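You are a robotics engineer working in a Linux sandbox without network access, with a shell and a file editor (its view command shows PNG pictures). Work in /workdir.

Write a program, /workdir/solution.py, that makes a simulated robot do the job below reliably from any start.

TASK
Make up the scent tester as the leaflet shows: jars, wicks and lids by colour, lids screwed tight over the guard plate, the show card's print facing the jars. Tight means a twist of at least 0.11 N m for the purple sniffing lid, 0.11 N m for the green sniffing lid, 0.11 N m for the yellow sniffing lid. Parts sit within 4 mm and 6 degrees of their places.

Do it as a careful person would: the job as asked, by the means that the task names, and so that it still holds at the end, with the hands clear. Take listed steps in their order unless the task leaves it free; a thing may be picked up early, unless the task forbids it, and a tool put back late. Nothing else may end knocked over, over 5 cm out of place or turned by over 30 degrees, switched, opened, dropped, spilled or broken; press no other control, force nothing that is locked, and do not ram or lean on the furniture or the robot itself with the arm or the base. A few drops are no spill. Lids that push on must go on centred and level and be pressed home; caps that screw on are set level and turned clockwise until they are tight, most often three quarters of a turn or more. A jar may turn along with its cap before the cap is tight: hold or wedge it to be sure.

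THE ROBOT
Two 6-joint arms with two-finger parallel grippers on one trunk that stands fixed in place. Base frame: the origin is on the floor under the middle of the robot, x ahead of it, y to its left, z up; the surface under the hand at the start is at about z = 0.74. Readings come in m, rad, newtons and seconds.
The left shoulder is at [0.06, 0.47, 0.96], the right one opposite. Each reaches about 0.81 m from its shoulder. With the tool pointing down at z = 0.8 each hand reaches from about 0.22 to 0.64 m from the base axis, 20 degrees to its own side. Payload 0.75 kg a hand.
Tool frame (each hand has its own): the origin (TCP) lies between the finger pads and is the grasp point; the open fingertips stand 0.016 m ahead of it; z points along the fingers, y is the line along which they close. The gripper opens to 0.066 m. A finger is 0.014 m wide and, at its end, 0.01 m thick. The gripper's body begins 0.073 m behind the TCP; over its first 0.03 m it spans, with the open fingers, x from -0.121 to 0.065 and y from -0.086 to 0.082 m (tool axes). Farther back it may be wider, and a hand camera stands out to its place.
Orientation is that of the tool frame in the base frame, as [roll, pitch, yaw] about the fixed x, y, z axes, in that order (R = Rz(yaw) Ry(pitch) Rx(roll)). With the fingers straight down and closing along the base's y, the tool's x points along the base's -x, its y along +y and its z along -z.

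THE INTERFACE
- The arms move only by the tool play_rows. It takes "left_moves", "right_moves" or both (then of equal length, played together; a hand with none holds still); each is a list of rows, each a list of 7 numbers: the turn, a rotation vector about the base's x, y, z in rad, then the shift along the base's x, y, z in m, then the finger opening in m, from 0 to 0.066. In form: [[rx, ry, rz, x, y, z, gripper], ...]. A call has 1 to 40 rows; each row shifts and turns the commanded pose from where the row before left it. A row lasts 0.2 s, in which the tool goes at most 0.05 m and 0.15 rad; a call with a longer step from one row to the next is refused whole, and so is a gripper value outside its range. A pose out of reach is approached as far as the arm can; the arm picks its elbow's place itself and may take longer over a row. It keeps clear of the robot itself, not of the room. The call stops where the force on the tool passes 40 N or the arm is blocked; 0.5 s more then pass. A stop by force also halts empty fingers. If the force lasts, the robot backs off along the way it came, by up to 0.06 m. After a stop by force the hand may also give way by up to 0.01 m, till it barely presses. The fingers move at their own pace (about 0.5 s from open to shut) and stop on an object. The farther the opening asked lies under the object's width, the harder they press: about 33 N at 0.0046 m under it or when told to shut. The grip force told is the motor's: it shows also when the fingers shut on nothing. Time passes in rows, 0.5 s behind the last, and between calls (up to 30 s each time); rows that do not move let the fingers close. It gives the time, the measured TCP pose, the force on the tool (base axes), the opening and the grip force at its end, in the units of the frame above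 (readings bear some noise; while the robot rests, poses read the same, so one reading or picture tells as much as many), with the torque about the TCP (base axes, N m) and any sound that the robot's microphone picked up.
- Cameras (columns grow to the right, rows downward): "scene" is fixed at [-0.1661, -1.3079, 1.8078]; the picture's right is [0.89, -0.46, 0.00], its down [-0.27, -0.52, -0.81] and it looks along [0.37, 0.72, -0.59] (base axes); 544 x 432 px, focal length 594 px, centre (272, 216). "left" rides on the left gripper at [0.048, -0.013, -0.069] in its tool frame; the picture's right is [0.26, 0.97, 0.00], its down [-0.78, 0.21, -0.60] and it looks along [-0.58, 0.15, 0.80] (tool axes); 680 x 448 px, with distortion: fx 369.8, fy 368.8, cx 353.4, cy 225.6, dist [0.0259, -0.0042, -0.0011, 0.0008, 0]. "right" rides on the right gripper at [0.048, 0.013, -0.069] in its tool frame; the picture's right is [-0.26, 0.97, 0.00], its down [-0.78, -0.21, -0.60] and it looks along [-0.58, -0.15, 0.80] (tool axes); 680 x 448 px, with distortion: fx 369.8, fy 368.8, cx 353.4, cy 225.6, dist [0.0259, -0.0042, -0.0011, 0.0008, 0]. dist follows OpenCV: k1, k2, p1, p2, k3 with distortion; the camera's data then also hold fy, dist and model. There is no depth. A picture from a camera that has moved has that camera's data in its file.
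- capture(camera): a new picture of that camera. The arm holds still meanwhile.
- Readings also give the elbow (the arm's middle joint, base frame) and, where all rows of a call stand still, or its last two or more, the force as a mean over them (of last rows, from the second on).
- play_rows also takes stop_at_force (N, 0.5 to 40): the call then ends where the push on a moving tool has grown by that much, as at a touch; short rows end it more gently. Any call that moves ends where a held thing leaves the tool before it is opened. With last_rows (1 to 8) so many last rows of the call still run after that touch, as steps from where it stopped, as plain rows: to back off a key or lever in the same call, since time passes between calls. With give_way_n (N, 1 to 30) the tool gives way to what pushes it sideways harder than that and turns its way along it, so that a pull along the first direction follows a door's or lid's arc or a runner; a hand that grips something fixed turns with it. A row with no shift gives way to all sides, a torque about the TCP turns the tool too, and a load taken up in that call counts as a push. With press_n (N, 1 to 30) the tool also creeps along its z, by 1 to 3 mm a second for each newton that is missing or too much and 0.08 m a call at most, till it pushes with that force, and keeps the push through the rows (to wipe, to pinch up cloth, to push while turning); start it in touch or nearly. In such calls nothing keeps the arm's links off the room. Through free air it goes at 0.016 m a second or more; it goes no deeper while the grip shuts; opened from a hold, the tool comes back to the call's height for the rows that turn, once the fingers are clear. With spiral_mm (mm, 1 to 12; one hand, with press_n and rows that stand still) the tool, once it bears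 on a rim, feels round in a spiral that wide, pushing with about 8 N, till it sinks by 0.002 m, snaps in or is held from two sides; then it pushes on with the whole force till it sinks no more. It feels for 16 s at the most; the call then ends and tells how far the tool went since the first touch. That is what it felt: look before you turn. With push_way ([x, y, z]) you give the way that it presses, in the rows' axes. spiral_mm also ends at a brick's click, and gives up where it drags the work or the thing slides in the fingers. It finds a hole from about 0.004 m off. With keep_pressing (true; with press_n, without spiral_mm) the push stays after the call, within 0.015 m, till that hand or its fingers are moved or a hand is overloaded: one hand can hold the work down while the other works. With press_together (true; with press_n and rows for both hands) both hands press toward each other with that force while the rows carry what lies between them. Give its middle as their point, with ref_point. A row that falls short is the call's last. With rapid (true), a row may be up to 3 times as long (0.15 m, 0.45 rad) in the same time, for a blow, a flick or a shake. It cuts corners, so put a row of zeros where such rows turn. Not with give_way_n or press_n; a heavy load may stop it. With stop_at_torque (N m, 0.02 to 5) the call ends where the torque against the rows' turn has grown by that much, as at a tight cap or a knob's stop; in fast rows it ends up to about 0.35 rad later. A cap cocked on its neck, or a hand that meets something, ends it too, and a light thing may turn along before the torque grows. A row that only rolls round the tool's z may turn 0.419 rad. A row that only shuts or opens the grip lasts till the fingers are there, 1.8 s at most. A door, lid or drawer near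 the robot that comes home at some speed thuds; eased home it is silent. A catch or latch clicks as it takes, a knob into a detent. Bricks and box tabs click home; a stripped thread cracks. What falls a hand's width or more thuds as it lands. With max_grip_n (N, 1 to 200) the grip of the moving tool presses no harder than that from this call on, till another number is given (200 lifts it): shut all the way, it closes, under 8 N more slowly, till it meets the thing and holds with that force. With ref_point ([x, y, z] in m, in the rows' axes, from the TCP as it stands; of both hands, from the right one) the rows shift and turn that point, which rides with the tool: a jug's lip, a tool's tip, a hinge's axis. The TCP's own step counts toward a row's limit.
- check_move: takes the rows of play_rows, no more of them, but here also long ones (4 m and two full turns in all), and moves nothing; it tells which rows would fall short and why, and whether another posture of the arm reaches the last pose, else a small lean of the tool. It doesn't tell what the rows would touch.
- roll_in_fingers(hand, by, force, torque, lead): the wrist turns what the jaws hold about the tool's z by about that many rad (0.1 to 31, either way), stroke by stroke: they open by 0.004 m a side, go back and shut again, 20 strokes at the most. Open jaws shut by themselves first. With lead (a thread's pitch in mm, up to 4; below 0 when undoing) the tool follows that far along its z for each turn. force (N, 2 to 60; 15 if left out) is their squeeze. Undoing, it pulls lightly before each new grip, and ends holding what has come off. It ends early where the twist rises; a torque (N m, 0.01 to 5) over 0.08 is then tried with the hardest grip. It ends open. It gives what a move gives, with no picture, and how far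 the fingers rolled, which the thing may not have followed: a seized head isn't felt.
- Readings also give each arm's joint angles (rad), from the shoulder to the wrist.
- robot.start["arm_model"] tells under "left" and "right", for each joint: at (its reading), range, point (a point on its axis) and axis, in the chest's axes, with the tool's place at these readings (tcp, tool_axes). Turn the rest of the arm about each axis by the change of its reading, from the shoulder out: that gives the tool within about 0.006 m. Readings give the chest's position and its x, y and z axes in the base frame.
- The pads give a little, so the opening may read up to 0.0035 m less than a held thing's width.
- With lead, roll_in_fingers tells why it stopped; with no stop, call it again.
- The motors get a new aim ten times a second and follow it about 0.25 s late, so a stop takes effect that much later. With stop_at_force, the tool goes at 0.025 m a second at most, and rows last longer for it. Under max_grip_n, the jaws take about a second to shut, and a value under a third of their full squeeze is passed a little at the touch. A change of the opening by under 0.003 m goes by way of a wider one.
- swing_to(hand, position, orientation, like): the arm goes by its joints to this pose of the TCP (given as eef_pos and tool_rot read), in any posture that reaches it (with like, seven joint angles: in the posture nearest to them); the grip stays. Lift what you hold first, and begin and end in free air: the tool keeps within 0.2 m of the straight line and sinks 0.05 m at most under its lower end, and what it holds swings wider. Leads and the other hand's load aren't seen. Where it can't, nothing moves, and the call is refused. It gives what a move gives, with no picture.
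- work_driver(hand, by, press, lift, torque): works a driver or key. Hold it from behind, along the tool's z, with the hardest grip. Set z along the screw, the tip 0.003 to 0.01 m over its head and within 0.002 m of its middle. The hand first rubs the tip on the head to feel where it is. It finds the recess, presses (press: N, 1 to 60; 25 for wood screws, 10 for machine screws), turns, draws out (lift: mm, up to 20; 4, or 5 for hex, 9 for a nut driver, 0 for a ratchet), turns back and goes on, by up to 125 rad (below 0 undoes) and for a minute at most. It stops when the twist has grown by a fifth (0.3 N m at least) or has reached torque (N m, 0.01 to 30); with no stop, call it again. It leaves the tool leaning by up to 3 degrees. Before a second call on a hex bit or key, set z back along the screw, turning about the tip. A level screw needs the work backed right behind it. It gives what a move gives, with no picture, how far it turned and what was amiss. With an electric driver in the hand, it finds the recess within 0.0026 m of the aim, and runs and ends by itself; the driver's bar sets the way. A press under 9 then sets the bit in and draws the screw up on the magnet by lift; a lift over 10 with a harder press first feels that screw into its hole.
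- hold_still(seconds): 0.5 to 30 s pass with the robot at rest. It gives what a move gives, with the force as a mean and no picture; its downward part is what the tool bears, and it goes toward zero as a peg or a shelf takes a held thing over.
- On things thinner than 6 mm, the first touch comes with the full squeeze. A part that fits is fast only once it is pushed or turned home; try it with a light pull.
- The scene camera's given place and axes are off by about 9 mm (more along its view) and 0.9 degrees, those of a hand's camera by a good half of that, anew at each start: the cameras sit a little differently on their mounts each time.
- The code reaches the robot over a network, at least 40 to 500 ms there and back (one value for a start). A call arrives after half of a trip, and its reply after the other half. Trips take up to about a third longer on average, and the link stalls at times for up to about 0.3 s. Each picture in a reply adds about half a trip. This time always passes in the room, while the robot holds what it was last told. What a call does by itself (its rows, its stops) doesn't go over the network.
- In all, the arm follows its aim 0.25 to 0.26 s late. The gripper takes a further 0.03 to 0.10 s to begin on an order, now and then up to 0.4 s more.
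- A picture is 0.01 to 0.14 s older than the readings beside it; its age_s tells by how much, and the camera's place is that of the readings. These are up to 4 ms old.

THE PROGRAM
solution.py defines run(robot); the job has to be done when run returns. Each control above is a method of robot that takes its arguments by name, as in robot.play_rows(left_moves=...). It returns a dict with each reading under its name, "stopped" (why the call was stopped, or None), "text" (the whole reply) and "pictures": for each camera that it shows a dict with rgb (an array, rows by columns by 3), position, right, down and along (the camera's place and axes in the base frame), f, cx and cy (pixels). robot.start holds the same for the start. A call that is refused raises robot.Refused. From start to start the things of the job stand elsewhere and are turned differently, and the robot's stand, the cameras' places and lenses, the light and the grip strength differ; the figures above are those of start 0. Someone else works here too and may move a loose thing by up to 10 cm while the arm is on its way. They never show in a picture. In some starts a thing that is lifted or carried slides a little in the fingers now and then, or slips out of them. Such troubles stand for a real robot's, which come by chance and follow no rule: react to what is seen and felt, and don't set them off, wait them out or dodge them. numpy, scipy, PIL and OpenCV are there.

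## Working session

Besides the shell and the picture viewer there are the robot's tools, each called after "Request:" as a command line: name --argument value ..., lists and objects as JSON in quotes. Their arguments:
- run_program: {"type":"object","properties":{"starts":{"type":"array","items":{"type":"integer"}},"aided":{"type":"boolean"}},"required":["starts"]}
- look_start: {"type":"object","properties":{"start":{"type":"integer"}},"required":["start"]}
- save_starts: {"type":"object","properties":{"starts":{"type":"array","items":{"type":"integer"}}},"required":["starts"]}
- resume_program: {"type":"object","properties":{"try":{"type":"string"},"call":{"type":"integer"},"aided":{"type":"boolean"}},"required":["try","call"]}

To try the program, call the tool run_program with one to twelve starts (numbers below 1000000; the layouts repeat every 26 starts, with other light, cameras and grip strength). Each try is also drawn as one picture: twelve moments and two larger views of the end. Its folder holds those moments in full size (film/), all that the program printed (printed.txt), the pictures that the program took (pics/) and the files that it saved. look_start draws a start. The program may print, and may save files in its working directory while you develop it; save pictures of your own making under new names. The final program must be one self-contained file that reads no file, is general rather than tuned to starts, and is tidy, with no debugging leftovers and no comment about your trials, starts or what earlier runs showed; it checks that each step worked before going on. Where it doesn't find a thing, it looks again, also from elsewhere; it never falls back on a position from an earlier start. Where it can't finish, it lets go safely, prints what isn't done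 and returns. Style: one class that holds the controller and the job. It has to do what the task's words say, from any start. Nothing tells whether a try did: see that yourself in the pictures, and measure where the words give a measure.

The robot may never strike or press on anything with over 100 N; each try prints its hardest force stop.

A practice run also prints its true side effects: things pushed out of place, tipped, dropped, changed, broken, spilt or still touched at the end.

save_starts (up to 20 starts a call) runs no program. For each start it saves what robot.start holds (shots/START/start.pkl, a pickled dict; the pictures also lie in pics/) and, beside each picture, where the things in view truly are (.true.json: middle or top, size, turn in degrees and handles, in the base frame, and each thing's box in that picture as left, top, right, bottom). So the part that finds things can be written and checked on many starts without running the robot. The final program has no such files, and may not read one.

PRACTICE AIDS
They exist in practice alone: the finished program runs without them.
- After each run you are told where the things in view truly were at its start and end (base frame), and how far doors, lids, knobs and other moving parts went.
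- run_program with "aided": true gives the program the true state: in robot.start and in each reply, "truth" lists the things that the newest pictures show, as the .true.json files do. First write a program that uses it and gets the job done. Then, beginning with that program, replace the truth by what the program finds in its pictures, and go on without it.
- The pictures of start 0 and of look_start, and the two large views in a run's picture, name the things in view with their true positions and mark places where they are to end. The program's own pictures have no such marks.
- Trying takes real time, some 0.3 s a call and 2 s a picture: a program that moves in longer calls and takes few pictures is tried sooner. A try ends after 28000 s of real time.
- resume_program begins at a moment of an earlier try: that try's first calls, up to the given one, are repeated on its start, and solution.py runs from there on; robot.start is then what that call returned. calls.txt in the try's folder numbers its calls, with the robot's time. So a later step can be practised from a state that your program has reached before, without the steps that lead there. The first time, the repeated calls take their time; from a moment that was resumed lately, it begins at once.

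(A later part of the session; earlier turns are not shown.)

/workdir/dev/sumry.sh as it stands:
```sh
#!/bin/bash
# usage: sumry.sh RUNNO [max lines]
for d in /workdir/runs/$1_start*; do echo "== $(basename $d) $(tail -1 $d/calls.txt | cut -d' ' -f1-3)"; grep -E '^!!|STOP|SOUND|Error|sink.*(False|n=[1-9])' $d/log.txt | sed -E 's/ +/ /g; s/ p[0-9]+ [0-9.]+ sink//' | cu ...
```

```bash
cd /workdir/dev; cat src/h_handle.py
```

```text
    # ------------------------------------------------------------ handling

    def goal(self, part):
        """Where a part is let go."""
        return self.base.pose @ part.home @ shift(z=part.drop)

    def is_home(self, part):
        """Tells whether a part sits in its place; a lid may still have to be screwed down."""
        if part.seat is None:
            return False
        errors = difference(part.seat, part.home @ part.shape.alike)
        error = errors[abs(errors[:, 2]).argmin()]
        askew = norm(error[:2] if part.shape.symmetry == ROUND else error[:3])
        height = error[5] - np.clip(error[5], 0, part.drop if part.kind == "lid" else 0)
        return norm(error[3:5]) < 3.5 * MM and abs(height) < 3 * MM and (askew < 5.5 * DEG or part.kind == "wick")

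    def take_hold(self, hand, thing, grip, width):
        arm = self.arms[hand]
        if not self.holder_of(thing):
            thing.origin = thing.pose
        arm.held, arm.grip, arm.gripped = thing, grip, min(arm.opening, width - MM)
        thing.seat, thing.missed_at, thing.misses, thing.turned, thing.tight = None, None, 0, 0.0, False

    def grasp(self, hand, thing, grasp):
        """Goes to a thing, measuring it on the way, and shuts the fingers on it."""
        arm, table = self.arms[hand], thing.grasps
        pinch, planned = (0, 0, PINCH), thing.pose
        spread = (OTHER_EYE if self.holder_of(thing) else RELEASED if thing.seat is not None
                  else IN_HOLDER if thing.kind == "card" else NEAR)
        arm.width = OPEN
        self.travel(hand, backed_off(thing.pose @ table.pick[grasp]))
        for distance in (0.022, 0.0):
            view = self.look(hand)
            self.sight(thing, view, spread)
            self.watch(view)
            if norm(difference(thing.pose, planned) * (1, 1, 1, 15, 15, 15)) > 0.15:
                raise RuntimeError(f"the {thing.name} has moved")
            arm.width = table.opening[grasp]
            goal = backed_off(thing.pose @ table.pick[grasp], distance)
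            self.slide(hand, backed_off(goal, MM))
            self.settle(hand, goal, pinch, 1.2 * MM, 2 * MM + distance / 10, 3)
        self.fingers(hand, 0.0)
        if not -4.5 * MM < arm.opening - table.width[grasp] < 4 * MM or arm.opening < 0.5 * MM:
            raise RuntimeError(f"the fingers did not shut on the {thing.name}")
        self.take_hold(hand, thing, inv(table.held[grasp]), table.width[grasp])

    def lift(self, hand):
        """Lifts what the hand has taken hold of, and sees how it hangs."""
        self.slide(hand, shift(z=0.06 if self.arms[hand].held.kind == "card" else 0.035) @ self.tool(hand))
        if self.droop(hand) > 0.02:
            self.travel(hand, shift(z=self.droop(hand) - 0.01) @ self.tool(hand))
        self.measure_held(hand, [self.look(hand)])

    def pick(self, hand, thing, grasp):
        """Takes a thing up; if that fails, the grasp stays on record, so that another one is preferred."""
        thing.tried.append(thing.pose @ thing.grasps.pick[grasp])
        self.park(OTHER[hand])
        self.grasp(hand, thing, grasp)
        self.lift(hand)
        thing.tried.clear()

    def release(self, hand):
        """Lets go and draws back."""
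        arm = self.arms[hand]
        self.relax(hand)
        arm.held = None
        self.fingers(hand, min(arm.opening + (0.009 if 0.005 < arm.opening < 0.012 else 0.016), OPEN))
        self.withdraw(hand)

    def withdraw(self, hand):
        """Draws the hand back, by a way that the other hand leaves free, and opens it."""
        tool, other = self.tool(hand), cKDTree(self.hand_cloud(OTHER[hand]))
        ways = [backed_off(tool, np.array([[0.008], [0.018], [0.033], [BACK_OFF]]), rise) for rise in (1, 0.4, 0)]
        way = max(ways, key=lambda way: min(other.query(apply(way, hand_points(OPEN)[:, :3]))[0].min(), 0.03))
        self.follow(hand, self.joints_for(hand, way), 0.012)
        self.fingers(hand, OPEN)

    def set_down(self, hand, place):
        """Lets the held thing go at a place; where the hand can't do so, at a free one, or else where it came from."""
        arm, thing, hold = self.arms[hand], self.arms[hand].held, self.present_hold(hand)
        places, cramped = self.free_places(thing)
        order = np.argsort(cramped + self.strain(hand, places[:, None] @ hold.tools[0]).min(1))
        for place in [place, *places[order[:40]]]:
            costs = self.holding_costs(thing, place, hold)[0]
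            if np.isfinite(costs.min()):
                place = place @ thing.shape.alike[costs.argmin()]
                break
        else:
            place = thing.origin
            if joint_margin(self.joints_for(hand, place @ inv(arm.grip))) < -0.06:
                raise RuntimeError(f"there is no room to set the {thing.name} down")
        self.park(OTHER[hand])
        self.travel(hand, shift(z=0.03) @ place @ inv(arm.grip))
        view = self.look(hand)
        self.watch(view)
        with suppress(RuntimeError):
            self.measure_held(hand, [view])
        home = place @ inv(arm.grip)
        self.settle(hand, shift(z=1.5 * HOVER) @ home, arm.grip[:3, 3], 2 * MM)
        self.slide(hand, shift(z=-0.003) @ home, pace=0.005, free=False)
        rested = shift(*thing.pose[:2, 3] - place[:2, 3]) @ place
        self.release(hand)
        thing.pose = rested
        self.sight(thing, self.look(hand))

    def hand_over(self, hand, plan):
        """Passes the held thing to the other hand, which first has a look at it."""
        thing, taker = self.arms[hand].held, OTHER[hand]
        self.park(taker)
        self.travel(hand, plan.stop @ inv(self.arms[hand].grip))
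        self.travel(taker, self.plan_onlooker(taker, thing))
        views = [self.look(hand), self.look(taker)]
        self.measure_held(hand, views)
        self.sight(thing, views[1], OTHER_EYE)
        if self.shared_room(thing, self.tool(hand), thing.pose @ thing.grasps.pick[plan.taker]) < 0.006:
            raise RuntimeError(f"the {thing.name} hangs so that the hands would meet")
        self.grasp(taker, thing, plan.taker)
        self.release(hand)
        self.park(hand)
        self.measure_held(taker, [self.look(taker)])

    def line_up(self, hand, spin, hover):
        """Holds the thing over its place, measuring both anew till they agree. Gives the tool's pose at home.

        The holding hand sees the card edge-on, so the other one looks on, while the card is well clear of the slot."""
        arm, thing = self.arms[hand], self.arms[hand].held
        for _ in range(4):
            view, grip = self.look(hand), arm.grip
            self.sight(self.base, view)
            if thing.kind != "card":
                self.measure_held(hand, [view])
            elif hover > HOVER:
                self.measure_held(hand, [view, self.second_view(OTHER[hand])])
            else:
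                self.sight(thing, view, ACROSS_FINGERS)
            if norm(difference(arm.grip, grip)[:3]) > 8 * DEG:
                raise RuntimeError(f"the {thing.name} has swung in the fingers")
            home = self.goal(thing) @ spin @ inv(arm.grip)
            above = shift(z=thing.guide + hover) @ home
            error = self.error(hand, above, arm.grip[:3, 3])
            if norm(error[3:]) > 0.025:
                self.slide(hand, above)
            precision = 1.5 if hover > HOVER else 1.0 if thing.kind in ("jar", "wick") else 0.65
            self.settle(hand, above, arm.grip[:3, 3], precision * MM, tries=5)
            if norm(error[3:5]) < hover / 4 and abs(error[5]) < 0.7 * hover and norm(error[:3]) < 1.5 * DEG:
                break
        return home

    def height_over(self, hand, home):
        return -self.error(hand, home, self.arms[hand].grip[:3, 3])[5]

    def jiggle(self, hand, home):
        """Circles the foot of a held thing that bears on a rim, while its aim goes a little deeper and toward home.

        The upper arm is aimed far enough down that it doesn't ride up."""
        arm = self.arms[hand]
        x, y, _ = 1.5 * self.error(hand, home, arm.grip[:3, 3])[3:].clip(-2 * MM, 2 * MM)
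        slope = self.slopes(hand, arm.joints, arm.grip[:3, 3]) / LEEWAY[:, None]
        change = np.linalg.solve(slope.T @ slope + np.diag(JOINT_STRIDE ** -2.0), slope.T @ ((0, 0, 0, x, y, -1.3 * MM) / LEEWAY))
        sag, play = lags(arm.joints)
        change[1] = max(change[1], (arm.joints - sag + 0.7 * play - arm.aim)[1])
        share = np.linspace(0, 1, 21)[1:, None]
        swings = np.sin(2 * np.pi * (share * (2.5, 0, 0, 0, 2.5, 1.5) + (0, 0, 0, 0, 0.25, 0))) * JIGGLE
        self.play(hand, arm.aim + np.minimum(2 * share, 1) * change + np.sqrt(np.sin(np.pi * share).clip(0)) * swings, rest=1)

    def sink(self, hand, home, height, limit):
        """Lowers the held thing gently toward a height over home; tells whether it gets under limit."""
        self.slide(hand, shift(z=height) @ home, pace=0.005, free=False)
        for _ in range(3):
            if self.height_over(hand, home) > limit:
                self.jiggle(hand, home)
        return self.height_over(hand, home) <= limit

    def lower(self, hand, home):
        """Sinks the held thing into its place, and starts a lid on its thread; tells whether it got there."""
        thing = self.arms[hand].held
        entries = [(3.5, 2.2)] if thing.kind in ("lid", "card") else [(6, 3.3), (10, 6)]
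        if not all(self.sink(hand, home, thing.guide - depth * MM, thing.guide - least * MM) for depth, least in entries):
            return False
        if thing.kind == "card":
            return self.slot_in(hand)
        if thing.kind == "lid":
            self.sink(hand, home, -MM, 3 * MM)
            turns = about(self.goal(thing)[:3, 3], turn("z", np.linspace(0, -0.5, 5)[1:]))
            self.follow(hand, self.joints_for(hand, shift(z=-2 * MM) @ turns @ home), free=False)
            thing.turned = 0.5
            return True
        return (self.sink(hand, home, -2 * MM, 4 * MM)
                and (self.height_over(hand, home) < 2 * MM or self.sink(hand, home, -6 * MM, 2.5 * MM)))

    def slot_in(self, hand):
        """Sinks the card from the mouth of its slot to the floor while the other hand looks on; tells whether it got there.

        The card swings in the fingers if one end bears on the rim; it is then drawn toward its lower end."""
        arm, card, aside = self.arms[hand], self.arms[hand].held, 0.0
        for _ in range(6):
            view = self.look(hand)
            self.sight(self.base, view)
            self.measure_held(hand, [view, self.second_view(OTHER[hand])])
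            goal = self.goal(card)
            _, swing, _, along, _, height = as_step(inv(goal) @ card.pose)
            higher_end = height + CARD_HALF_WIDTH * MM * abs(swing)
            if higher_end < 2.5 * MM:
                return True
            entered = higher_end < card.guide - 4 * MM
            if entered:
                aside = 0.0
            elif abs(swing) > 1.2 * DEG:
                aside += 1.5 * MM * np.sign(swing)
                self.slide(hand, goal @ shift(aside - along, 0, 0.5 * MM) @ inv(goal) @ self.tool(hand), pace=0.005, free=False)
            target = -2.5 * MM if entered else card.guide - 8 * MM
            self.sink(hand, goal @ shift(aside) @ inv(arm.grip), target, target + 4.5 * MM)
        return False

    def fit_in(self, hand):
        """Sets the held part in its place, lets go and checks that it sits there."""
        arm, thing = self.arms[hand], self.arms[hand].held
        spin = thing.shape.alike[self.placing_costs(thing, self.present_hold(hand)).argmin()]
        self.park(OTHER[hand])
        self.travel(hand, shift(z=thing.guide + 2.5 * HOVER + self.droop(hand)) @ self.goal(thing) @ spin @ inv(arm.grip))
        if thing.kind == "card":
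            self.travel(OTHER[hand], self.plan_onlooker(OTHER[hand], thing, self.droop(hand)))
            self.line_up(hand, spin, 2.5 * HOVER)
        thing.misses += 1
        home = self.line_up(hand, spin, HOVER)
        if not self.lower(hand, home):
            self.slide(hand, shift(z=thing.guide + HOVER - self.height_over(hand, home)) @ self.tool(hand))
            raise RuntimeError(f"the {thing.name} won't go into its place")
        self.release(hand)
        thing.seat = thing.home @ shift(z=thing.drop if thing.kind == "lid" else 0) @ spin
        self.check_seat(OTHER[hand] if thing.kind == "card" else hand, thing)

    def check_seat(self, hand, part, spread=RELEASED):
        """Makes sure that a part sits in its place. Of a lid, the height is measured as well."""
        self.put(self.base, self.base.pose)
        view, seat = self.look(hand), part.seat
        self.sight(self.base, view, OTHER_EYE if part.kind == "card" else NEAR)
        if part.kind == "lid" or self.fit(part, [view], part.pose, SEATED).share < 0.75:
            self.sight(part, view, spread)
        if not self.is_home(part):
            raise RuntimeError(f"the {part.name} doesn't sit right")
        if part.kind != "lid":
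            self.put(part, self.base.pose @ seat)

    # ------------------------------------------------------------ screwing

    def wrist_torque(self, hand):
        """The torque against a clockwise turn, as the last joint's motor feels it."""
        return -np.dot(self.reply[hand + "_moment"], self.tool(hand)[:3, 2])

    def along_thread(self, lid, stroke, way):
        """The tool poses of a stroke as the lid sinks (way 1) or rises (way -1) on its thread."""
        turned = np.clip(lid.turned + way * 0.1 * np.arange(len(stroke)), 0, 4 * np.pi)
        x, y, z = self.goal(lid)[:3, 3]
        return shift(x, y, z - turned / (2 * np.pi) * THREAD_PITCH * MM) @ stroke[::way]

    def grip_lid(self, hand, lid, tool, force):
        arm = self.arms[hand]
        arm.width = 0.056
        if norm(self.error(hand, tool)[3:]) > 0.008:
            self.slide(hand, backed_off(tool, MM))
        self.settle(hand, tool, (0, 0, PINCH), 1.0 * MM, 1.5 * MM)
        self.fingers(hand, 0.0, force)
        if abs(arm.opening - lid.grasps.width[0]) > 3 * MM:
            raise RuntimeError(f"the fingers did not shut on the {lid.name}")

    def wind_back(self, hand, tools):
        """Lets go of a lid and goes back through the tool poses that have turned it."""
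        self.relax(hand)
        self.fingers(hand, 0.056)
        if len(tools):
            self.follow(hand, self.joints_for(hand, shift(z=2 * MM) @ tools[::-1]))

    def screw(self, lid):
        """Turns a lid clockwise, stroke by stroke, till two fresh holds in a row meet the twist of a tight lid."""
        hand, stroke = self.plan_stroke(lid)
        firm = 0
        self.park(OTHER[hand])
        self.travel(hand, backed_off(shift(*lid.pose[:3, 3]) @ stroke[0], 0.03))
        while firm < 2 and lid.turned < 4 * 2 * np.pi:
            self.check_seat(hand, lid, ON_THREAD)
            tools = self.along_thread(lid, stroke, 1)
            self.grip_lid(hand, lid, tools[0], LID_GRIP + np.clip(2 * (lid.turned - 4.5 * np.pi), 0, 12))
            done, met = 0, False
            while done < len(tools) - 1 and not met:
                part = tools[done + 1:done + (2 if firm and done < 6 else 4 if lid.turned > 3.5 * np.pi else 10)]
                self.follow(hand, self.joints_for(hand, shift(z=-MM) @ part), free=False)
                done, lid.turned, met = done + len(part), lid.turned + 0.1 * len(part), self.wrist_torque(hand) > TIGHT
            firm = firm + 1 if met else 0
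            self.wind_back(hand, tools[:done if firm < 2 else 0])
        self.withdraw(hand)
        self.check_seat(hand, lid, ON_THREAD)
        lid.tight = firm == 2 and lid.seat[2, 3] < (THREAD_END + 2.5) * MM
        if not lid.tight:
            self.unscrew(lid)
            raise RuntimeError(f"the {lid.name} has not run down tight on its thread")

    def unscrew(self, lid):
        """Turns a lid back off its thread and lifts it, so that it can be set on anew."""
        hand, stroke = self.plan_stroke(lid)
        lid.turned = min(lid.turned, 4.5 * np.pi)
        self.park(OTHER[hand])
        self.travel(hand, backed_off(shift(*lid.pose[:3, 3]) @ stroke[-1], 0.03))
        while True:
            self.sight(self.base, self.look(hand))
            tools = self.along_thread(lid, stroke, -1)
            self.grip_lid(hand, lid, tools[0], FULL_GRIP)
            self.follow(hand, self.joints_for(hand, shift(z=2 * MM) @ tools[1:]), free=False)
            lid.turned -= 0.1 * (len(tools) - 1)
            if lid.turned < -0.5:
                break
            self.wind_back(hand, tools[:-1])
        self.take_hold(hand, lid, inv(tools[-1]) @ self.goal(lid), lid.grasps.width[0])
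        self.lift(hand)

    # ------------------------------------------------------------ the job

    def is_done(self, part):
        return self.is_home(part) and (part.tight or part.kind != "lid")

    def advance(self, part):
        """Takes the next step toward a part's being done."""
        if self.unsurveyed or self.base.pose is None or part.pose is None:
            self.survey()
            if part.pose is None or self.base.pose is None:
                self.patience -= 3
                raise RuntimeError(f"the {(part if part.pose is None else self.base).name} is nowhere to be seen")
        elif self.is_home(part):
            self.screw(part)
        elif part.turned and part.seat is not None and norm((part.seat - part.home)[:2, 3]) < 6 * MM:
            self.unscrew(part)
        else:
            self.carry(part)

    def carry(self, part):
        """Takes the next step of a part's way to its place."""
        plan, holder = self.plan(part), self.holder_of(part)
        if np.isinf(plan.cost):
            self.unsurveyed = True
            if holder and part.kind != "card":
                self.set_down(holder, part.origin)
            raise RuntimeError(f"no way was found to take the {part.name} to its place")
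        if not holder:
            self.pick(plan.hand, part, plan.grasp)
        elif plan.stop is None:
            self.fit_in(holder)
        elif plan.taker is None:
            self.set_down(holder, plan.stop)
        else:
            self.hand_over(holder, plan)

    def recover(self):
        """After a hitch: notes what has left the fingers, and gets the hands clear of the things."""
        for hand, arm in self.arms.items():
            if self.has_lost_hold(hand):
                arm.held.missed_at, arm.held.pose = arm.held.pose[:2, 3], None
                arm.held, self.unsurveyed = None, True
            if arm.held and self.tool(hand)[2, 3] < 0.95:
                self.slide(hand, shift(z=0.03) @ self.tool(hand))
            elif not arm.held and self.tool(hand)[2, 3] < 0.95:
                self.release(hand)
            elif not arm.held and arm.width < OPEN:
                self.fingers(hand, OPEN)

    def persist(self, step, finished, patience):
        """Repeats a step till finished says so, recovering from so many hitches at most; tells whether it came to that."""
        self.patience = patience
        for _ in range(3 * patience):
            if finished() or self.patience <= 0:
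                break
            try:
                if self.shaken:
                    self.shaken = False
                    self.recover()
                step()
            except (RuntimeError, ValueError, self.robot.Refused) as hitch:
                print(f"Hitch: {hitch}.")
                self.patience, self.shaken = self.patience - 1, True
        return finished()

    def retire(self, hand):
        if self.arms[hand].held:
            self.set_down(hand, self.arms[hand].held.origin)
        self.park(hand)

    def run(self):
        ready = self.persist(self.calibrate, lambda: self.calibrated, 3)
        for part in self.parts:
            ready = ready and self.persist(partial(self.advance, part), partial(self.is_done, part), 10)
        for hand in HANDS:
            self.persist(partial(self.retire, hand), partial(self.is_parked, hand), 3)
        undone = [part.name for part in self.parts if not self.is_done(part)]
        print("Not done: " + ", ".join(undone) + "." if undone else "The scent tester is made up.")


def run(robot):
    ScentTester(robot).run()
```

Request:
run_program --starts '[208,209,210,211,212,213,216,218,219,220,225,230]' --aided true

```text
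start 208: the program ran to its end; ended at 1133 s after 581 calls; force stops 0; side effects: none; picture: runs/035_start208/film.png
truly, at the start (base frame, m): tester base middle [0.45, -0.097, 0.754], turned -103.0 degrees; purple scent jar middle [0.62, 0.035, 0.77], turned 151.0 degrees; purple scent wick middle [0.658, 0.201, 0.762], turned -153.0 degrees; green scent jar middle [0.417, 0.098, 0.77], turned 68.0 degrees; green scent wick middle [0.693, 0.093, 0.762], turned -21.0 degrees; yellow scent jar middle [0.499, 0.128, 0.77], turned 97.0 degrees; yellow scent wick middle [0.486, 0.188, 0.762], turned 163.0 degrees; guard plate middle [0.623, -0.122, 0.747], turned -72.0 degrees; teal show card middle [0.625, -0.375, 0.801], turned -106.0 degrees; purple sniffing lid middle [0.481, -0.365, 0.748], turned 87.0 degrees; green sniffing lid middle [0.472, -0.256, 0.748], turned 76.0 degrees; yellow sniffing lid middle [0.366, -0.322, 0.748], turned 116.0 degrees; small left-foot grey bear slipper middle [0.387, 0.361, 0.773], turned -88.0 degrees; card holder middle [0.626, -0.375, 0.752], turned -106.0 degrees
truly, at the end (base frame, m): tester base middle [0.45, -0.097, 0.754], turned -103.0 degrees; green scent jar middle [0.441, -0.095, 0.782], turned 76.0 degrees; yellow scent jar middle [0.426, -0.159, 0.782], turned -14.0 degrees; guard plate middle [0.441, -0.096, 0.792], turned -103.0 degrees; teal show card middle [0.508, -0.11, 0.807], turned -103.0 degrees; purple sniffing lid middle [0.455, -0.031, 0.809], turned 139.0 degrees; green sniffing lid middle [0.441, -0.095, 0.809], turned 117.0 degrees; yellow sniffing lid middle [0.426, -0.159, 0.809], turned 142.0 degrees; small right-foot purple rabbit slipper middle [0.387, 0.458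, 0.768], turned 85.0 degrees; small left-foot grey bear slipper middle [0.387, 0.361, 0.773], turned -88.0 degrees; purple size ticket middle [0.541, 0.355, 0.767], turned -90.0 degrees; long carton tray middle [0.387, 0.7, 0.753], turned -90.0 degrees; grey size ticket middle [0.577, 0.355, 0.767], turned -90.0 degrees; deep shelf board middle [0.397, -0.738, 0.753], turned -90.0 degrees; ticket holder middle [0.595, 0.355, 0.75], turned -90.0 degrees
Hitch: the purple lid won't go into its place.
The scent tester is made up.
581 calls 132 pics cpu 180

start 209: the program ran to its end; ended at 1067 s after 509 calls; force stops 0; side effects: none; picture: runs/035_start209/film.png
truly, at the start (base frame, m): tester base middle [0.417, 0.062, 0.754], turned -87.0 degrees; purple scent jar middle [0.627, 0.214, 0.77], turned -129.0 degrees; purple scent wick middle [0.534, 0.261, 0.762], turned 129.0 degrees; green scent jar middle [0.339, 0.272, 0.77], turned 177.0 degrees; green scent wick middle [0.535, 0.345, 0.762], turned 124.0 degrees; yellow scent jar middle [0.471, 0.219, 0.77], turned -62.0 degrees; yellow scent wick middle [0.412, 0.244, 0.762], turned 55.0 degrees; guard plate middle [0.607, 0.041, 0.747], turned -70.0 degrees; teal show card middle [0.601, -0.172, 0.801], turned -81.0 degrees; purple sniffing lid middle [0.429, -0.255, 0.748], turned -12.0 degrees; green sniffing lid middle [0.478, -0.131, 0.748], turned 36.0 degrees; yellow sniffing lid middle [0.361, -0.145, 0.748], turned 22.0 degrees; small left-foot grey bear slipper middle [0.387, 0.511, 0.773], turned -88.0 degrees; grey size ticket middle [0.577, 0.505, 0.767], turned -90.0 degrees; card holder middle [0.602, -0.171, 0.752], turned -81.0 degrees; pink size ticket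 middle [0.613, 0.505, 0.767], turned -90.0 degrees
truly, at the end (base frame, m): tester base middle [0.416, 0.062, 0.754], turned -87.0 degrees; purple scent jar middle [0.403, 0.127, 0.782], turned -178.0 degrees; green scent jar middle [0.407, 0.061, 0.782], turned 93.0 degrees; yellow scent jar middle [0.41, -0.005, 0.782], turned -88.0 degrees; guard plate middle [0.407, 0.063, 0.792], turned -87.0 degrees; teal show card middle [0.475, 0.066, 0.807], turned -87.0 degrees; purple sniffing lid middle [0.403, 0.127, 0.809], turned 109.0 degrees; green sniffing lid middle [0.407, 0.061, 0.809], turned 86.0 degrees; yellow sniffing lid middle [0.41, -0.005, 0.809], turned 43.0 degrees; small left-foot grey bear slipper middle [0.387, 0.511, 0.773], turned -88.0 degrees; small right-foot purple rabbit slipper middle [0.387, 0.608, 0.768], turned 85.0 degrees; deep shelf board middle [0.396, -0.588, 0.753], turned -90.0 degrees; purple size ticket middle [0.541, 0.505, 0.767], turned -90.0 degrees; grey size ticket middle [0.577, 0.505, 0.767], turned -90.0 degrees; shallow shelf board middle [0.531, -0.588, 0.753], turned -90.0 degrees; ticket holder middle [0.595, 0.505, 0.75], turned -90.0 degrees
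The scent tester is made up.
509 calls 115 pics cpu 120

start 210: the program ran to its end; ended at 1201 s after 547 calls; force stops 0; side effects: none; picture: runs/035_start210/film.png
truly, at the start (base frame, m): tester base middle [0.457, 0.034, 0.754], turned -83.0 degrees; purple scent jar middle [0.517, 0.242, 0.77], turned -95.0 degrees; purple scent wick middle [0.419, 0.359, 0.762], turned 108.0 degrees; green scent jar middle [0.398, 0.303, 0.77], turned -12.0 degrees; green scent wick middle [0.595, 0.307, 0.762], turned 28.0 degrees; yellow scent jar middle [0.481, 0.183, 0.77], turned -177.0 degrees; yellow scent wick middle [0.46, 0.356, 0.762], turned -68.0 degrees; guard plate middle [0.656, 0.058, 0.747], turned 95.0 degrees; teal show card middle [0.632, -0.231, 0.801], turned -111.0 degrees; purple sniffing lid middle [0.418, -0.292, 0.748], turned 6.0 degrees; green sniffing lid middle [0.46, -0.178, 0.748], turned 73.0 degrees; yellow sniffing lid middle [0.376, -0.168, 0.748], turned 112.0 degrees; card holder middle [0.633, -0.232, 0.752], turned -111.0 degrees; small left-foot grey bear slipper middle [0.387, 0.511, 0.773], turned -88.0 degrees
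truly, at the end (base frame, m): tester base middle [0.457, 0.034, 0.754], turned -83.0 degrees; purple scent jar middle [0.439, 0.099, 0.782], turned -83.0 degrees; green scent jar middle [0.447, 0.032, 0.782], turned -83.0 degrees; guard plate middle [0.447, 0.033, 0.792], turned 96.0 degrees; teal show card middle [0.513, 0.041, 0.807], turned -83.0 degrees; purple sniffing lid middle [0.439, 0.099, 0.809], turned 123.0 degrees; green sniffing lid middle [0.447, 0.032, 0.809], turned 144.0 degrees; yellow sniffing lid middle [0.454, -0.033, 0.809], turned 108.0 degrees; deep shelf board middle [0.396, -0.588, 0.753], turned -90.0 degrees; purple size ticket middle [0.541, 0.505, 0.767], turned -90.0 degrees; shallow shelf board middle [0.531, -0.588, 0.753], turned -90.0 degrees; grey size ticket middle [0.577, 0.505, 0.767], turned -90.0 degrees
Hitch: the yellow jar isn't where it was.
The scent tester is made up.
547 calls 119 pics cpu 137

start 211: the program ran to its end; ended at 1205 s after 585 calls; force stops 0; side effects: none; picture: runs/035_start211/film.png
truly, at the start (base frame, m): tester base middle [0.435, -0.055, 0.754], turned 44.0 degrees; purple scent jar middle [0.56, 0.102, 0.77], turned -172.0 degrees; purple scent wick middle [0.627, 0.119, 0.762], turned 113.0 degrees; green scent jar middle [0.456, 0.204, 0.77], turned -38.0 degrees; green scent wick middle [0.685, 0.121, 0.762], turned 148.0 degrees; yellow scent jar middle [0.444, 0.121, 0.77], turned 160.0 degrees; yellow scent wick middle [0.512, 0.181, 0.762], turned 80.0 degrees; guard plate middle [0.65, -0.077, 0.747], turned -102.0 degrees; teal show card middle [0.637, -0.309, 0.801], turned -90.0 degrees; purple sniffing lid middle [0.352, -0.272, 0.748],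 turned 137.0 degrees; green sniffing lid middle [0.564, -0.243, 0.748], turned -38.0 degrees; yellow sniffing lid middle [0.47, -0.256, 0.748], turned 170.0 degrees; small left-foot grey bear slipper middle [0.387, 0.411, 0.773], turned -88.0 degrees; purple size ticket middle [0.541, 0.405, 0.767], turned -90.0 degrees
truly, at the end (base frame, m): tester base middle [0.435, -0.055, 0.754], turned 44.0 degrees; yellow scent jar middle [0.489, -0.016, 0.782], turned 133.0 degrees; guard plate middle [0.441, -0.062, 0.792], turned -136.0 degrees; teal show card middle [0.395, -0.014, 0.807], turned 44.0 degrees; purple sniffing lid middle [0.395, -0.108, 0.809], turned 161.0 degrees; green sniffing lid middle [0.442, -0.062, 0.809], turned -6.0 degrees; yellow sniffing lid middle [0.489, -0.016, 0.809], turned 133.0 degrees; small left-foot grey bear slipper middle [0.387, 0.411, 0.773], turned -88.0 degrees; small right-foot purple rabbit slipper middle [0.387, 0.508, 0.768], turned 85.0 degrees; purple size ticket middle [0.541, 0.405, 0.767], turned -90.0 degrees; deep shelf board middle [0.397, -0.688, 0.753], turned -90.0 degrees; grey size ticket middle [0.577, 0.405, 0.767], turned -90.0 degrees; ticket holder middle [0.595, 0.405, 0.75], turned -90.0 degrees; pink size ticket middle [0.613, 0.405, 0.767], turned -90.0 degrees; long carton tray middle [0.387, 0.75, 0.753], turned -90.0 degrees
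The scent tester is made up.
585 calls 124 pics cpu 153

start 212: the program ran to its end; ended at 1176 s after 596 calls; force stops 0; side effects: none; picture: runs/035_start212/film.png
truly, at the start (base frame, m): tester base middle [0.448, -0.035, 0.754], turned 85.0 degrees; purple scent jar middle [0.659, 0.216, 0.77], turned 54.0 degrees; purple scent wick middle [0.591, 0.175, 0.762], turned -137.0 degrees; green scent jar middle [0.373, 0.125, 0.77], turned 0.0 degrees; green scent wick middle [0.501, 0.242, 0.762], turned 113.0 degrees; yellow scent jar middle [0.666, 0.12, 0.77], turned -14.0 degrees; yellow scent wick middle [0.337, 0.189, 0.762], turned -122.0 degrees; guard plate middle [0.59, -0.008, 0.747], turned -86.0 degrees; teal show card middle [0.659, -0.226, 0.801], turned -89.0 degrees; purple sniffing lid middle [0.368, -0.308, 0.748], turned 87.0 degrees; green sniffing lid middle [0.366, -0.196, 0.748], turned 127.0 degrees; yellow sniffing lid middle [0.525, -0.238, 0.748], turned -63.0 degrees; small left-foot grey bear slipper middle [0.387, 0.461, 0.773], turned -88.0 degrees; purple size ticket middle [0.541, 0.455, 0.767], turned -90.0 degrees; grey size ticket middle [0.577, 0.455, 0.767], turned -90.0 degrees; pink size ticket middle [0.613, 0.455, 0.767], turned -90.0 degrees
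truly, at the end (base frame, m): tester base middle [0.448, -0.035, 0.754], turned 85.0 degrees; purple scent jar middle [0.453, -0.102, 0.782], turned -5.0 degrees; yellow scent jar middle [0.464, 0.03, 0.782], turned -96.0 degrees; guard plate middle [0.458, -0.037, 0.792], turned -96.0 degrees; teal show card middle [0.391, -0.031, 0.807], turned 85.0 degrees; purple sniffing lid middle [0.453, -0.102, 0.809], turned 129.0 degrees; green sniffing lid middle [0.458, -0.036, 0.809], turned 128.0 degrees; yellow sniffing lid middle [0.464, 0.03, 0.809], turned -60.0 degrees; small left-foot grey bear slipper middle [0.387, 0.461, 0.773], turned -88.0 degrees; small right-foot purple rabbit slipper middle [0.388, 0.558, 0.768], turned 85.0 degrees; deep shelf board middle [0.396, -0.638, 0.753], turned -90.0 degrees; purple size ticket middle [0.541, 0.455, 0.767], turned -90.0 degrees; grey size ticket middle [0.577, 0.455, 0.767], turned -90.0 degrees; ticket holder middle [0.595, 0.455, 0.75], turned -90.0 degrees; pink size ticket middle [0.613, 0.455, 0.767], turned -90.0 degrees; shallow shelf board middle [0.531, -0.638, 0.753], turned -90.0 degrees
Hitch: the yellow jar doesn't sit right.
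The scent tester is made up.
596 calls 128 pics cpu 155

start 213: the program ran to its end; ended at 1184 s after 587 calls; force stops 0; side effects: none; picture: runs/035_start213/film.png
truly, at the start (base frame, m): tester base middle [0.501, -0.092, 0.754], turned 178.0 degrees; purple scent jar middle [0.673, 0.085, 0.77], turned 76.0 degrees; purple scent wick middle [0.576, 0.174, 0.762], turned 62.0 degrees; green scent jar middle [0.452, 0.105, 0.77], turned -156.0 degrees; green scent wick middle [0.673, 0.159, 0.762], turned 64.0 degrees; yellow scent jar middle [0.546, 0.081, 0.77], turned -143.0 degrees; yellow scent wick middle [0.48, 0.167, 0.762], turned 37.0 degrees; guard plate middle [0.679, -0.161, 0.747], turned -102.0 degrees; teal show card middle [0.687, -0.373, 0.801], turned -88.0 degrees; purple sniffing lid middle [0.526, -0.365, 0.748], turned -124.0 degrees; green sniffing lid middle [0.553, -0.254, 0.748], turned -75.0 degrees; yellow sniffing lid middle [0.469, -0.291, 0.748], turned 78.0 degrees; small left-foot grey bear slipper middle [0.487, 0.361, 0.773], turned -88.0 degrees; card holder middle [0.688, -0.373, 0.752], turned -88.0 degrees
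truly, at the end (base frame, m): tester base middle [0.5, -0.091, 0.754], turned 178.0 degrees; purple scent jar middle [0.567, -0.084, 0.782], turned 88.0 degrees; green scent jar middle [0.501, -0.081, 0.782], turned 176.0 degrees; yellow scent jar middle [0.435, -0.079, 0.782], turned 176.0 degrees; guard plate middle [0.501, -0.081, 0.792], turned 177.0 degrees; teal show card middle [0.498, -0.15, 0.807], turned 178.0 degrees; purple sniffing lid middle [0.567, -0.084, 0.809], turned -19.0 degrees; green sniffing lid middle [0.501, -0.081, 0.809], turned -40.0 degrees; yellow sniffing lid middle [0.435, -0.079, 0.809], turned 105.0 degrees
The scent tester is made up.
587 calls 131 pics cpu 148

start 216: the program ran to its end; ended at 1152 s after 572 calls; force stops 0; side effects: none; picture: runs/035_start216/film.png
truly, at the start (base frame, m): tester base middle [0.465, -0.058, 0.754], turned -72.0 degrees; purple scent jar middle [0.667, 0.096, 0.77], turned -46.0 degrees; purple scent wick middle [0.659, 0.157, 0.762], turned 37.0 degrees; green scent jar middle [0.437, 0.14, 0.77], turned -36.0 degrees; green scent wick middle [0.567, 0.21, 0.762], turned -90.0 degrees; yellow scent jar middle [0.551, 0.138, 0.77], turned -74.0 degrees; yellow scent wick middle [0.43, 0.256, 0.762], turned 84.0 degrees; guard plate middle [0.654, -0.056, 0.747], turned 74.0 degrees; teal show card middle [0.638, -0.275, 0.801], turned -79.0 degrees; purple sniffing lid middle [0.539, -0.339, 0.748], turned -72.0 degrees; green sniffing lid middle [0.51, -0.251, 0.748], turned -175.0 degrees; yellow sniffing lid middle [0.441, -0.295, 0.748], turned 105.0 degrees
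truly, at the end (base frame, m): tester base middle [0.465, -0.058, 0.754], turned -72.0 degrees; purple scent jar middle [0.435, 0.002, 0.782], turned 18.0 degrees; green scent jar middle [0.455, -0.061, 0.782], turned 17.0 degrees; yellow scent jar middle [0.475, -0.123, 0.782], turned 17.0 degrees; guard plate middle [0.455, -0.06, 0.792], turned 108.0 degrees; teal show card middle [0.52, -0.039, 0.807], turned -72.0 degrees; purple sniffing lid middle [0.435, 0.002, 0.809], turned 5.0 degrees; green sniffing lid middle [0.455, -0.061, 0.809], turned -118.0 degrees; yellow sniffing lid middle [0.475, -0.123, 0.809], turned 133.0 degrees; deep shelf board middle [0.447, -0.688, 0.753], turned -90.0 degrees
The scent tester is made up.
572 calls 129 pics cpu 169

start 218: the program ran to its end; ended at 1128 s after 561 calls; force stops 0; side effects: none; picture: runs/035_start218/film.png
truly, at the start (base frame, m): tester base middle [0.403, -0.053, 0.754], turned 63.0 degrees; purple scent jar middle [0.602, 0.156, 0.77], turned -66.0 degrees; purple scent wick middle [0.64, 0.237, 0.762], turned -32.0 degrees; green scent jar middle [0.389, 0.142, 0.77], turned 106.0 degrees; green scent wick middle [0.444, 0.292, 0.762], turned 72.0 degrees; yellow scent jar middle [0.517, 0.108, 0.77], turned -162.0 degrees; yellow scent wick middle [0.489, 0.271, 0.762], turned 40.0 degrees; guard plate middle [0.604, 0.001, 0.747], turned 79.0 degrees; teal show card middle [0.59, -0.225, 0.801], turned -91.0 degrees; purple sniffing lid middle [0.467, -0.315, 0.748], turned -156.0 degrees; green sniffing lid middle [0.51, -0.23, 0.748], turned 122.0 degrees; yellow sniffing lid middle [0.433, -0.233, 0.748], turned -62.0 degrees; small left-foot grey bear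 slipper middle [0.387, 0.461, 0.773], turned -88.0 degrees
truly, at the end (base frame, m): tester base middle [0.403, -0.053, 0.754], turned 63.0 degrees; yellow scent jar middle [0.442, 0.002, 0.782], turned -118.0 degrees; guard plate middle [0.411, -0.057, 0.792], turned 63.0 degrees; teal show card middle [0.352, -0.027, 0.807], turned 63.0 degrees; purple sniffing lid middle [0.382, -0.116, 0.809], turned -163.0 degrees; green sniffing lid middle [0.412, -0.057, 0.809], turned -164.0 degrees; yellow sniffing lid middle [0.442, 0.002, 0.809], turned -43.0 degrees; deep shelf board middle [0.396, -0.638, 0.753], turned -90.0 degrees; shallow shelf board middle [0.531, -0.638, 0.753], turned -90.0 degrees
The scent tester is made up.
561 calls 125 pics cpu 158

start 219: the program ran to its end; ended at 1064 s after 540 calls; force stops 0; side effects: none; picture: runs/035_start219/film.png
truly, at the start (base frame, m): tester base middle [0.447, -0.051, 0.754], turned -71.0 degrees; purple scent jar middle [0.591, 0.053, 0.77], turned -100.0 degrees; purple scent wick middle [0.629, 0.174, 0.762], turned 122.0 degrees; green scent jar middle [0.376, 0.132, 0.77], turned -18.0 degrees; green scent wick middle [0.7, 0.133, 0.762], turned -96.0 degrees; yellow scent jar middle [0.495, 0.163, 0.77], turned 152.0 degrees; yellow scent wick middle [0.485, 0.1, 0.762], turned 166.0 degrees; guard plate middle [0.592, -0.087, 0.747], turned -96.0 degrees; teal show card middle [0.571, -0.312, 0.801], turned -98.0 degrees; purple sniffing lid middle [0.436, -0.282, 0.748], turned -139.0 degrees; green sniffing lid middle [0.488, -0.208, 0.748], turned -163.0 degrees; yellow sniffing lid middle [0.352, -0.281, 0.748], turned -44.0 degrees; small left-foot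 grey bear slipper middle [0.387, 0.411, 0.773], turned -88.0 degrees; card holder middle [0.573, -0.313, 0.752], turned -98.0 degrees; purple size ticket middle [0.541, 0.405, 0.767], turned -90.0 degrees
truly, at the end (base frame, m): tester base middle [0.447, -0.051, 0.754], turned -71.0 degrees; purple scent jar middle [0.416, 0.008, 0.782], turned -161.0 degrees; green scent jar middle [0.438, -0.054, 0.782], turned 18.0 degrees; yellow scent jar middle [0.46, -0.116, 0.782], turned 18.0 degrees; guard plate middle [0.438, -0.053, 0.792], turned -71.0 degrees; teal show card middle [0.503, -0.03, 0.807], turned -71.0 degrees; purple sniffing lid middle [0.416, 0.008, 0.809], turned -106.0 degrees; green sniffing lid middle [0.438, -0.054, 0.809], turned -132.0 degrees; yellow sniffing lid middle [0.46, -0.116, 0.809], turned -59.0 degrees; small left-foot grey bear slipper middle [0.387, 0.411, 0.773], turned -88.0 degrees; small right-foot purple rabbit slipper middle [0.388, 0.508, 0.768], turned 85.0 degrees; purple size ticket middle [0.541, 0.405, 0.767], turned -90.0 degrees; deep shelf board middle [0.396, -0.688, 0.753], turned -90.0 degrees; grey size ticket middle [0.577, 0.405, 0.767], turned -90.0 degrees; card holder middle [0.569, -0.312, 0.752], turned -98.0 degrees; ticket holder middle [0.595, 0.405, 0.75], turned -90.0 degrees
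The scent tester is made up.
540 calls 123 pics cpu 154

start 220: the program ran to its end; ended at 1242 s after 605 calls; force stops 0; side effects: none; picture: runs/035_start220/film.png
truly, at the start (base frame, m): tester base middle [0.48, -0.02, 0.754], turned -90.0 degrees; purple scent jar middle [0.622, 0.124, 0.77], turned -18.0 degrees; purple scent wick middle [0.565, 0.198, 0.762], turned -21.0 degrees; green scent jar middle [0.372, 0.12, 0.77], turned -150.0 degrees; green scent wick middle [0.546, 0.25, 0.762], turned -68.0 degrees; yellow scent jar middle [0.504, 0.166, 0.77], turned 167.0 degrees; yellow scent wick middle [0.392, 0.206, 0.762], turned -21.0 degrees; guard plate middle [0.615, -0.016, 0.747], turned -80.0 degrees; teal show card middle [0.588, -0.24, 0.801], turned -78.0 degrees; purple sniffing lid middle [0.459, -0.261, 0.748], turned 29.0 degrees; green sniffing lid middle [0.464, -0.175, 0.748], turned 110.0 degrees; yellow sniffing lid middle [0.381, -0.253, 0.748], turned 148.0 degrees; card holder middle [0.589, -0.24, 0.752], turned -78.0 degrees; small left-foot grey bear slipper middle [0.387, 0.461, 0.773], turned -88.0 degrees
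truly, at the end (base frame, m): tester base middle [0.48, -0.02, 0.754], turned -90.0 degrees; purple scent jar middle [0.47, 0.046, 0.782], turned 0.0 degrees; green scent jar middle [0.47, -0.02, 0.782], turned -91.0 degrees; yellow scent jar middle [0.47, -0.086, 0.782], turned 88.0 degrees; guard plate middle [0.469, -0.02, 0.792], turned -90.0 degrees; teal show card middle [0.537, -0.02, 0.807], turned -90.0 degrees; purple sniffing lid middle [0.47, 0.046, 0.809], turned 127.0 degrees; green sniffing lid middle [0.47, -0.02, 0.809], turned 106.0 degrees; yellow sniffing lid middle [0.47, -0.086, 0.809], turned 163.0 degrees; small left-foot grey bear slipper middle [0.387, 0.461, 0.773], turned -88.0 degrees; small right-foot purple rabbit slipper middle [0.388, 0.558, 0.768], turned 85.0 degrees; deep shelf board middle [0.396, -0.638, 0.753], turned -90.0 degrees; purple size ticket middle [0.541, 0.455, 0.767], turned -90.0 degrees; grey size ticket middle [0.577, 0.455, 0.767], turned -90.0 degrees; ticket holder middle [0.595, 0.455, 0.75], turned -90.0 degrees; pink size ticket middle [0.613, 0.455, 0.767], turned -90.0 degrees
Hitch: the green jar isn't where it was.
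The scent tester is made up.
605 calls 134 pics cpu 174

start 225: the program ran to its end; ended at 1162 s after 619 calls; force stops 0; side effects: none; picture: runs/035_start225/film.png
truly, at the start (base frame, m): tester base middle [0.454, -0.048, 0.754], turned 3.0 degrees; purple scent jar middle [0.722, 0.148, 0.77], turned 27.0 degrees; purple scent wick middle [0.387, 0.225, 0.762], turned 100.0 degrees; green scent jar middle [0.473, 0.075, 0.77], turned 125.0 degrees; green scent wick middle [0.642, 0.192, 0.762], turned -117.0 degrees; yellow scent jar middle [0.446, 0.164, 0.77], turned -8.0 degrees; yellow scent wick middle [0.532, 0.177, 0.762], turned 78.0 degrees; guard plate middle [0.617, -0.012, 0.747], turned -87.0 degrees; teal show card middle [0.618, -0.23, 0.801], turned -88.0 degrees; purple sniffing lid middle [0.387, -0.294, 0.748], turned -1.0 degrees; green sniffing lid middle [0.511, -0.241, 0.748], turned 50.0 degrees; yellow sniffing lid middle [0.355, -0.224, 0.748], turned 14.0 degrees; card holder middle [0.619, -0.23, 0.752], turned -88.0 degrees
truly, at the end (base frame, m): tester base middle [0.453, -0.049, 0.754], turned 2.0 degrees; purple scent jar middle [0.388, -0.062, 0.782], turned 1.0 degrees; green scent jar middle [0.454, -0.059, 0.782], turned 93.0 degrees; yellow scent jar middle [0.52, -0.056, 0.782], turned -179.0 degrees; guard plate middle [0.453, -0.058, 0.792], turned 3.0 degrees; teal show card middle [0.451, 0.009, 0.807], turned 3.0 degrees; purple sniffing lid middle [0.388, -0.062, 0.809], turned 48.0 degrees; green sniffing lid middle [0.454, -0.059, 0.809], turned 59.0 degrees; yellow sniffing lid middle [0.52, -0.056, 0.809], turned 111.0 degrees; small left-foot grey bear slipper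 middle [0.387, 0.461, 0.773], turned -88.0 degrees; small right-foot purple rabbit slipper middle [0.387, 0.558, 0.768], turned 85.0 degrees; deep shelf board middle [0.396, -0.638, 0.753], turned -90.0 degrees; purple size ticket middle [0.541, 0.455, 0.767], turned -90.0 degrees; grey size ticket middle [0.577, 0.455, 0.767], turned -90.0 degrees; ticket holder middle [0.595, 0.455, 0.75], turned -90.0 degrees; pink size ticket middle [0.613, 0.455, 0.767], turned -90.0 degrees
The scent tester is made up.
619 calls 132 pics cpu 160

start 230: the program ran to its end; ended at 1119 s after 570 calls; force stops 0; side effects: none; picture: runs/035_start230/film.png
truly, at the start (base frame, m): tester base middle [0.449, -0.147, 0.754], turned -5.0 degrees; purple scent jar middle [0.625, 0.083, 0.77], turned -9.0 degrees; purple scent wick middle [0.482, 0.172, 0.762], turned 57.0 degrees; green scent jar middle [0.391, 0.036, 0.77], turned 98.0 degrees; green scent wick middle [0.653, 0.138, 0.762], turned -49.0 degrees; yellow scent jar middle [0.469, -0.009, 0.77], turned -27.0 degrees; yellow scent wick middle [0.404, 0.11, 0.762], turned 60.0 degrees; guard plate middle [0.627, -0.069, 0.747], turned -82.0 degrees; teal show card middle [0.53, -0.394, 0.801], turned -111.0 degrees; purple sniffing lid middle [0.364, -0.439, 0.748], turned -15.0 degrees; green sniffing lid middle [0.429, -0.278, 0.748], turned -166.0 degrees; yellow sniffing lid middle [0.356, -0.293, 0.748], turned 85.0 degrees; card holder middle [0.531, -0.394, 0.752], turned -111.0 degrees; small left-foot grey bear slipper middle [0.387, 0.361, 0.773], turned -88.0 degrees
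truly, at the end (base frame, m): tester base middle [0.448, -0.146, 0.754], turned -6.0 degrees; purple scent jar middle [0.382, -0.15, 0.782], turned -97.0 degrees; green scent jar middle [0.447, -0.156, 0.782], turned -7.0 degrees; guard plate middle [0.447, -0.157, 0.792], turned 175.0 degrees; teal show card middle [0.454, -0.091, 0.807], turned -6.0 degrees; purple sniffing lid middle [0.382, -0.15, 0.809], turned -19.0 degrees; green sniffing lid middle [0.447, -0.156, 0.809], turned -142.0 degrees; card holder middle [0.53, -0.394, 0.752], turned -111.0 degrees; long carton tray middle [0.387, 0.7, 0.753], turned -90.0 degrees; deep shelf board middle [0.396, -0.738, 0.753], turned -90.0 degrees
The scent tester is made up.
570 calls 121 pics cpu 143
```

```bash
cd /workdir/dev; ./sumry.sh 035 12; cat /workdir/runs/035_start208/printed.txt | tail -30
```

```text
== 035_start208 581 1132.7 s
 303 purple lid to -4 False n=3 (0.8 0.1 0.1) (-2.7 0.8 0.0) (1.5 0.7 0.7) (1.5 -1.9 0.1)
!! 304 p86 advance the purple lid won't go into its place [base 1.00/115][purple lid 1.00/37]
 315 purple lid to -4 True n=1 (0.2 -0.3 0.2) (-0.2 -0.5 -6.2)
 569 card to -3 True n=1 (2.4 0.6 -1.1) (-0.9 -1.1 -9.1)
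== 035_start209 509 1067.2 s
 74 purple jar to -6 True n=1 (0.9 -0.8 -3.1) (-0.3 0.0 -7.2)
 390 yellow lid to -4 True n=1 (0.3 0.8 -0.3) (-0.2 -0.4 -5.8)
 497 card to -3 True n=1 (1.5 1.1 0.0) (-1.8 -2.2 -8.9)
== 035_start210 547 1200.9 s
!! 105 p37 sight the yellow jar isn't where it was [yellow jar 0.04/113][yellow jar 0.10/108]
 350 green lid to -4 True n=1 (1.0 2.0 1.0) (-1.7 -2.5 -5.1)
 453 yellow lid to -4 True n=1 (0.9 1.3 0.1) (-2.0 -0.4 -2.9)
 534 card to -3 True n=1 (0.3 0.7 -0.9) (0.9 -1.0 -5.6)
 538 card to -18 True n=1 (2.3 0.0 -12.7) (-0.3 -0.0 -16.3)
== 035_start211 585 1204.5 s
 122 yellow jar to -6 True n=1 (0.1 -1.1 -1.0) (-1.8 0.6 -11.0)
 152 purple wick to -6 True n=1 (0.3 -1.7 -3.0) (-1.0 2.0 -8.4)
 356 green lid to -4 True n=3 (1.7 1.4 -0.2) (0.8 1.1 -0.8) (0.6 1.4 -1.1) (-1.4 -1.8 -4.4)
 573 card to -3 True n=1 (0.4 1.3 -1.4) (-0.8 -0.1 -7.3)
== 035_start212 596 1175.5 s
 70 purple jar to -6 True n=1 (0.6 -0.8 -3.1) (-1.0 1.0 -12.6)
!! 121 p42 advance the yellow jar doesn't sit right [base 0.96/312][yellow jar 0.53/111]
 296 purple lid to -4 True n=1 (1.0 1.4 0.6) (-1.1 -1.2 -5.6)
 386 green lid to -4 True n=3 (1.0 0.9 0.6) (0.7 0.9 0.4) (0.0 0.3 -0.8) (-1.1 -1.4 -4.9)
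== 035_start213 587 1183.6 s
 117 yellow jar to -6 True n=1 (1.4 -2.1 -2.6) (-1.0 1.9 -11.6)
 182 green wick to -6 True n=1 (1.1 -1.3 -2.5) (-5.0 2.4 -15.0)
 398 green lid to -4 True n=1 (0.9 0.5 -0.7) (-1.1 -0.8 -6.5)
 478 yellow lid to -4 True n=1 (0.7 0.6 -0.6) (-1.8 -0.8 -5.9)
== 035_start216 572 1152.4 s
 188 green wick to -6 True n=2 (2.6 -5.0 1.0) (0.7 -1.9 0.1) (-4.5 5.1 -7.7)
 296 purple lid to -4 True n=1 (1.4 2.5 -1.1) (-0.8 -1.3 -6.4)
 395 green lid to -4 True n=1 (0.5 1.0 0.4) (-0.7 -0.9 -5.7)
 560 card to -3 True n=1 (0.4 -0.3 -1.7) (-0.4 -0.4 -4.0)
== 035_start218 561 1128.0 s
 144 purple wick to -6 True n=1 (1.1 -0.6 -2.9) (-3.7 0.4 -11.6)
 256 purple lid to -4 True n=3 (0.7 1.5 0.2) (0.3 1.0 0.1) (-0.7 -0.2 -1.3) (-1.2 -1.1 -5.8)
 333 green lid to -4 True n=3 (1.1 1.1 -0.2) (1.2 0.8 -0.3) (0.9 0.7 -0.7) (-1.0 -1.3 -5.9)
 412 yellow lid to -4 True n=2 (-0.1 0.7 -0.0) (1.0 1.5 -0.3) (-1.5 -1.7 -6.1)
== 035_start219 540 1064.5 s
 133 yellow jar to -6 True n=1 (0.4 1.2 -2.8) (-0.4 0.5 -7.4)
 270 purple lid to -4 True n=1 (0.3 1.1 0.1) (-0.3 -1.7 -3.9)
 355 green lid to -4 True n=1 (1.4 1.6 -0.4) (-0.5 -1.3 -4.6)
 441 yellow lid to -4 True n=1 (1.2 2.0 -1.0) (-1.0 -0.8 -4.1)
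 528 card to -3 True n=1 (1.1 0.7 -1.3) (-1.0 -1.1 -8.8)
== 035_start220 605 1242.3 s
 71 purple jar to -10 True n=1 (1.4 -0.8 -3.4) (-0.2 1.0 -11.7)
!! 79 p31 sight the green jar isn't where it was [green jar 0.00/111][green jar 0.00/105]
 300 purple lid to -4 True n=3 (1.8 0.7 -0.1) (1.5 -0.1 -0.5) (0.3 -0.0 -0.6) (-1.1 -1.1 -6.3)
 386 green lid to -4 True n=2 (1.3 1.4 0.4) (0.6 0.3 -0.6) (-0.1 -1.3 -5.1)
 500 yellow lid to -4 True n=2 (2.6 2.6 0.3) (0.7 0.7 0.0) (-1.2 -0.9 -4.0)
 592 card to -3 True n=1 (1.1 1.4 -0.3) (-1.6 -2.0 -7.9)
 596 card to -18 True n=1 (2.5 -0.1 -12.6) (1.2 -0.4 -16.2)
== 035_start225 619 1161.8 s
 74 purple jar to -6 True n=1 (0.5 -1.5 -3.0) (-0.9 0.3 -8.3)
 144 yellow jar to -10 True n=1 (0.5 0.7 -3.5) (-1.2 -1.8 -15.6)
 366 green lid to -4 True n=1 (1.0 0.9 -0.0) (-1.3 -1.8 -5.7)
== 035_start230 570 1119.3 s
 74 purple jar to -6 True n=1 (0.7 -1.3 -3.1) (-1.0 1.8 -9.2)
 278 purple lid to -4 True n=1 (0.4 1.7 -0.2) (1.6 0.2 -4.9)
 365 green lid to -4 True n=3 (1.2 1.1 0.6) (1.6 1.4 0.6) (0.7 0.0 0.3) (-1.8 -1.0 -5.4)
 461 yellow lid to -4 True n=2 (1.2 0.6 0.3) (2.2 -0.2 -0.3) (-1.5 -0.3 -4.9)
Hitch: the purple lid won't go into its place.
The scent tester is made up.
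581 calls 132 pics cpu 180
```

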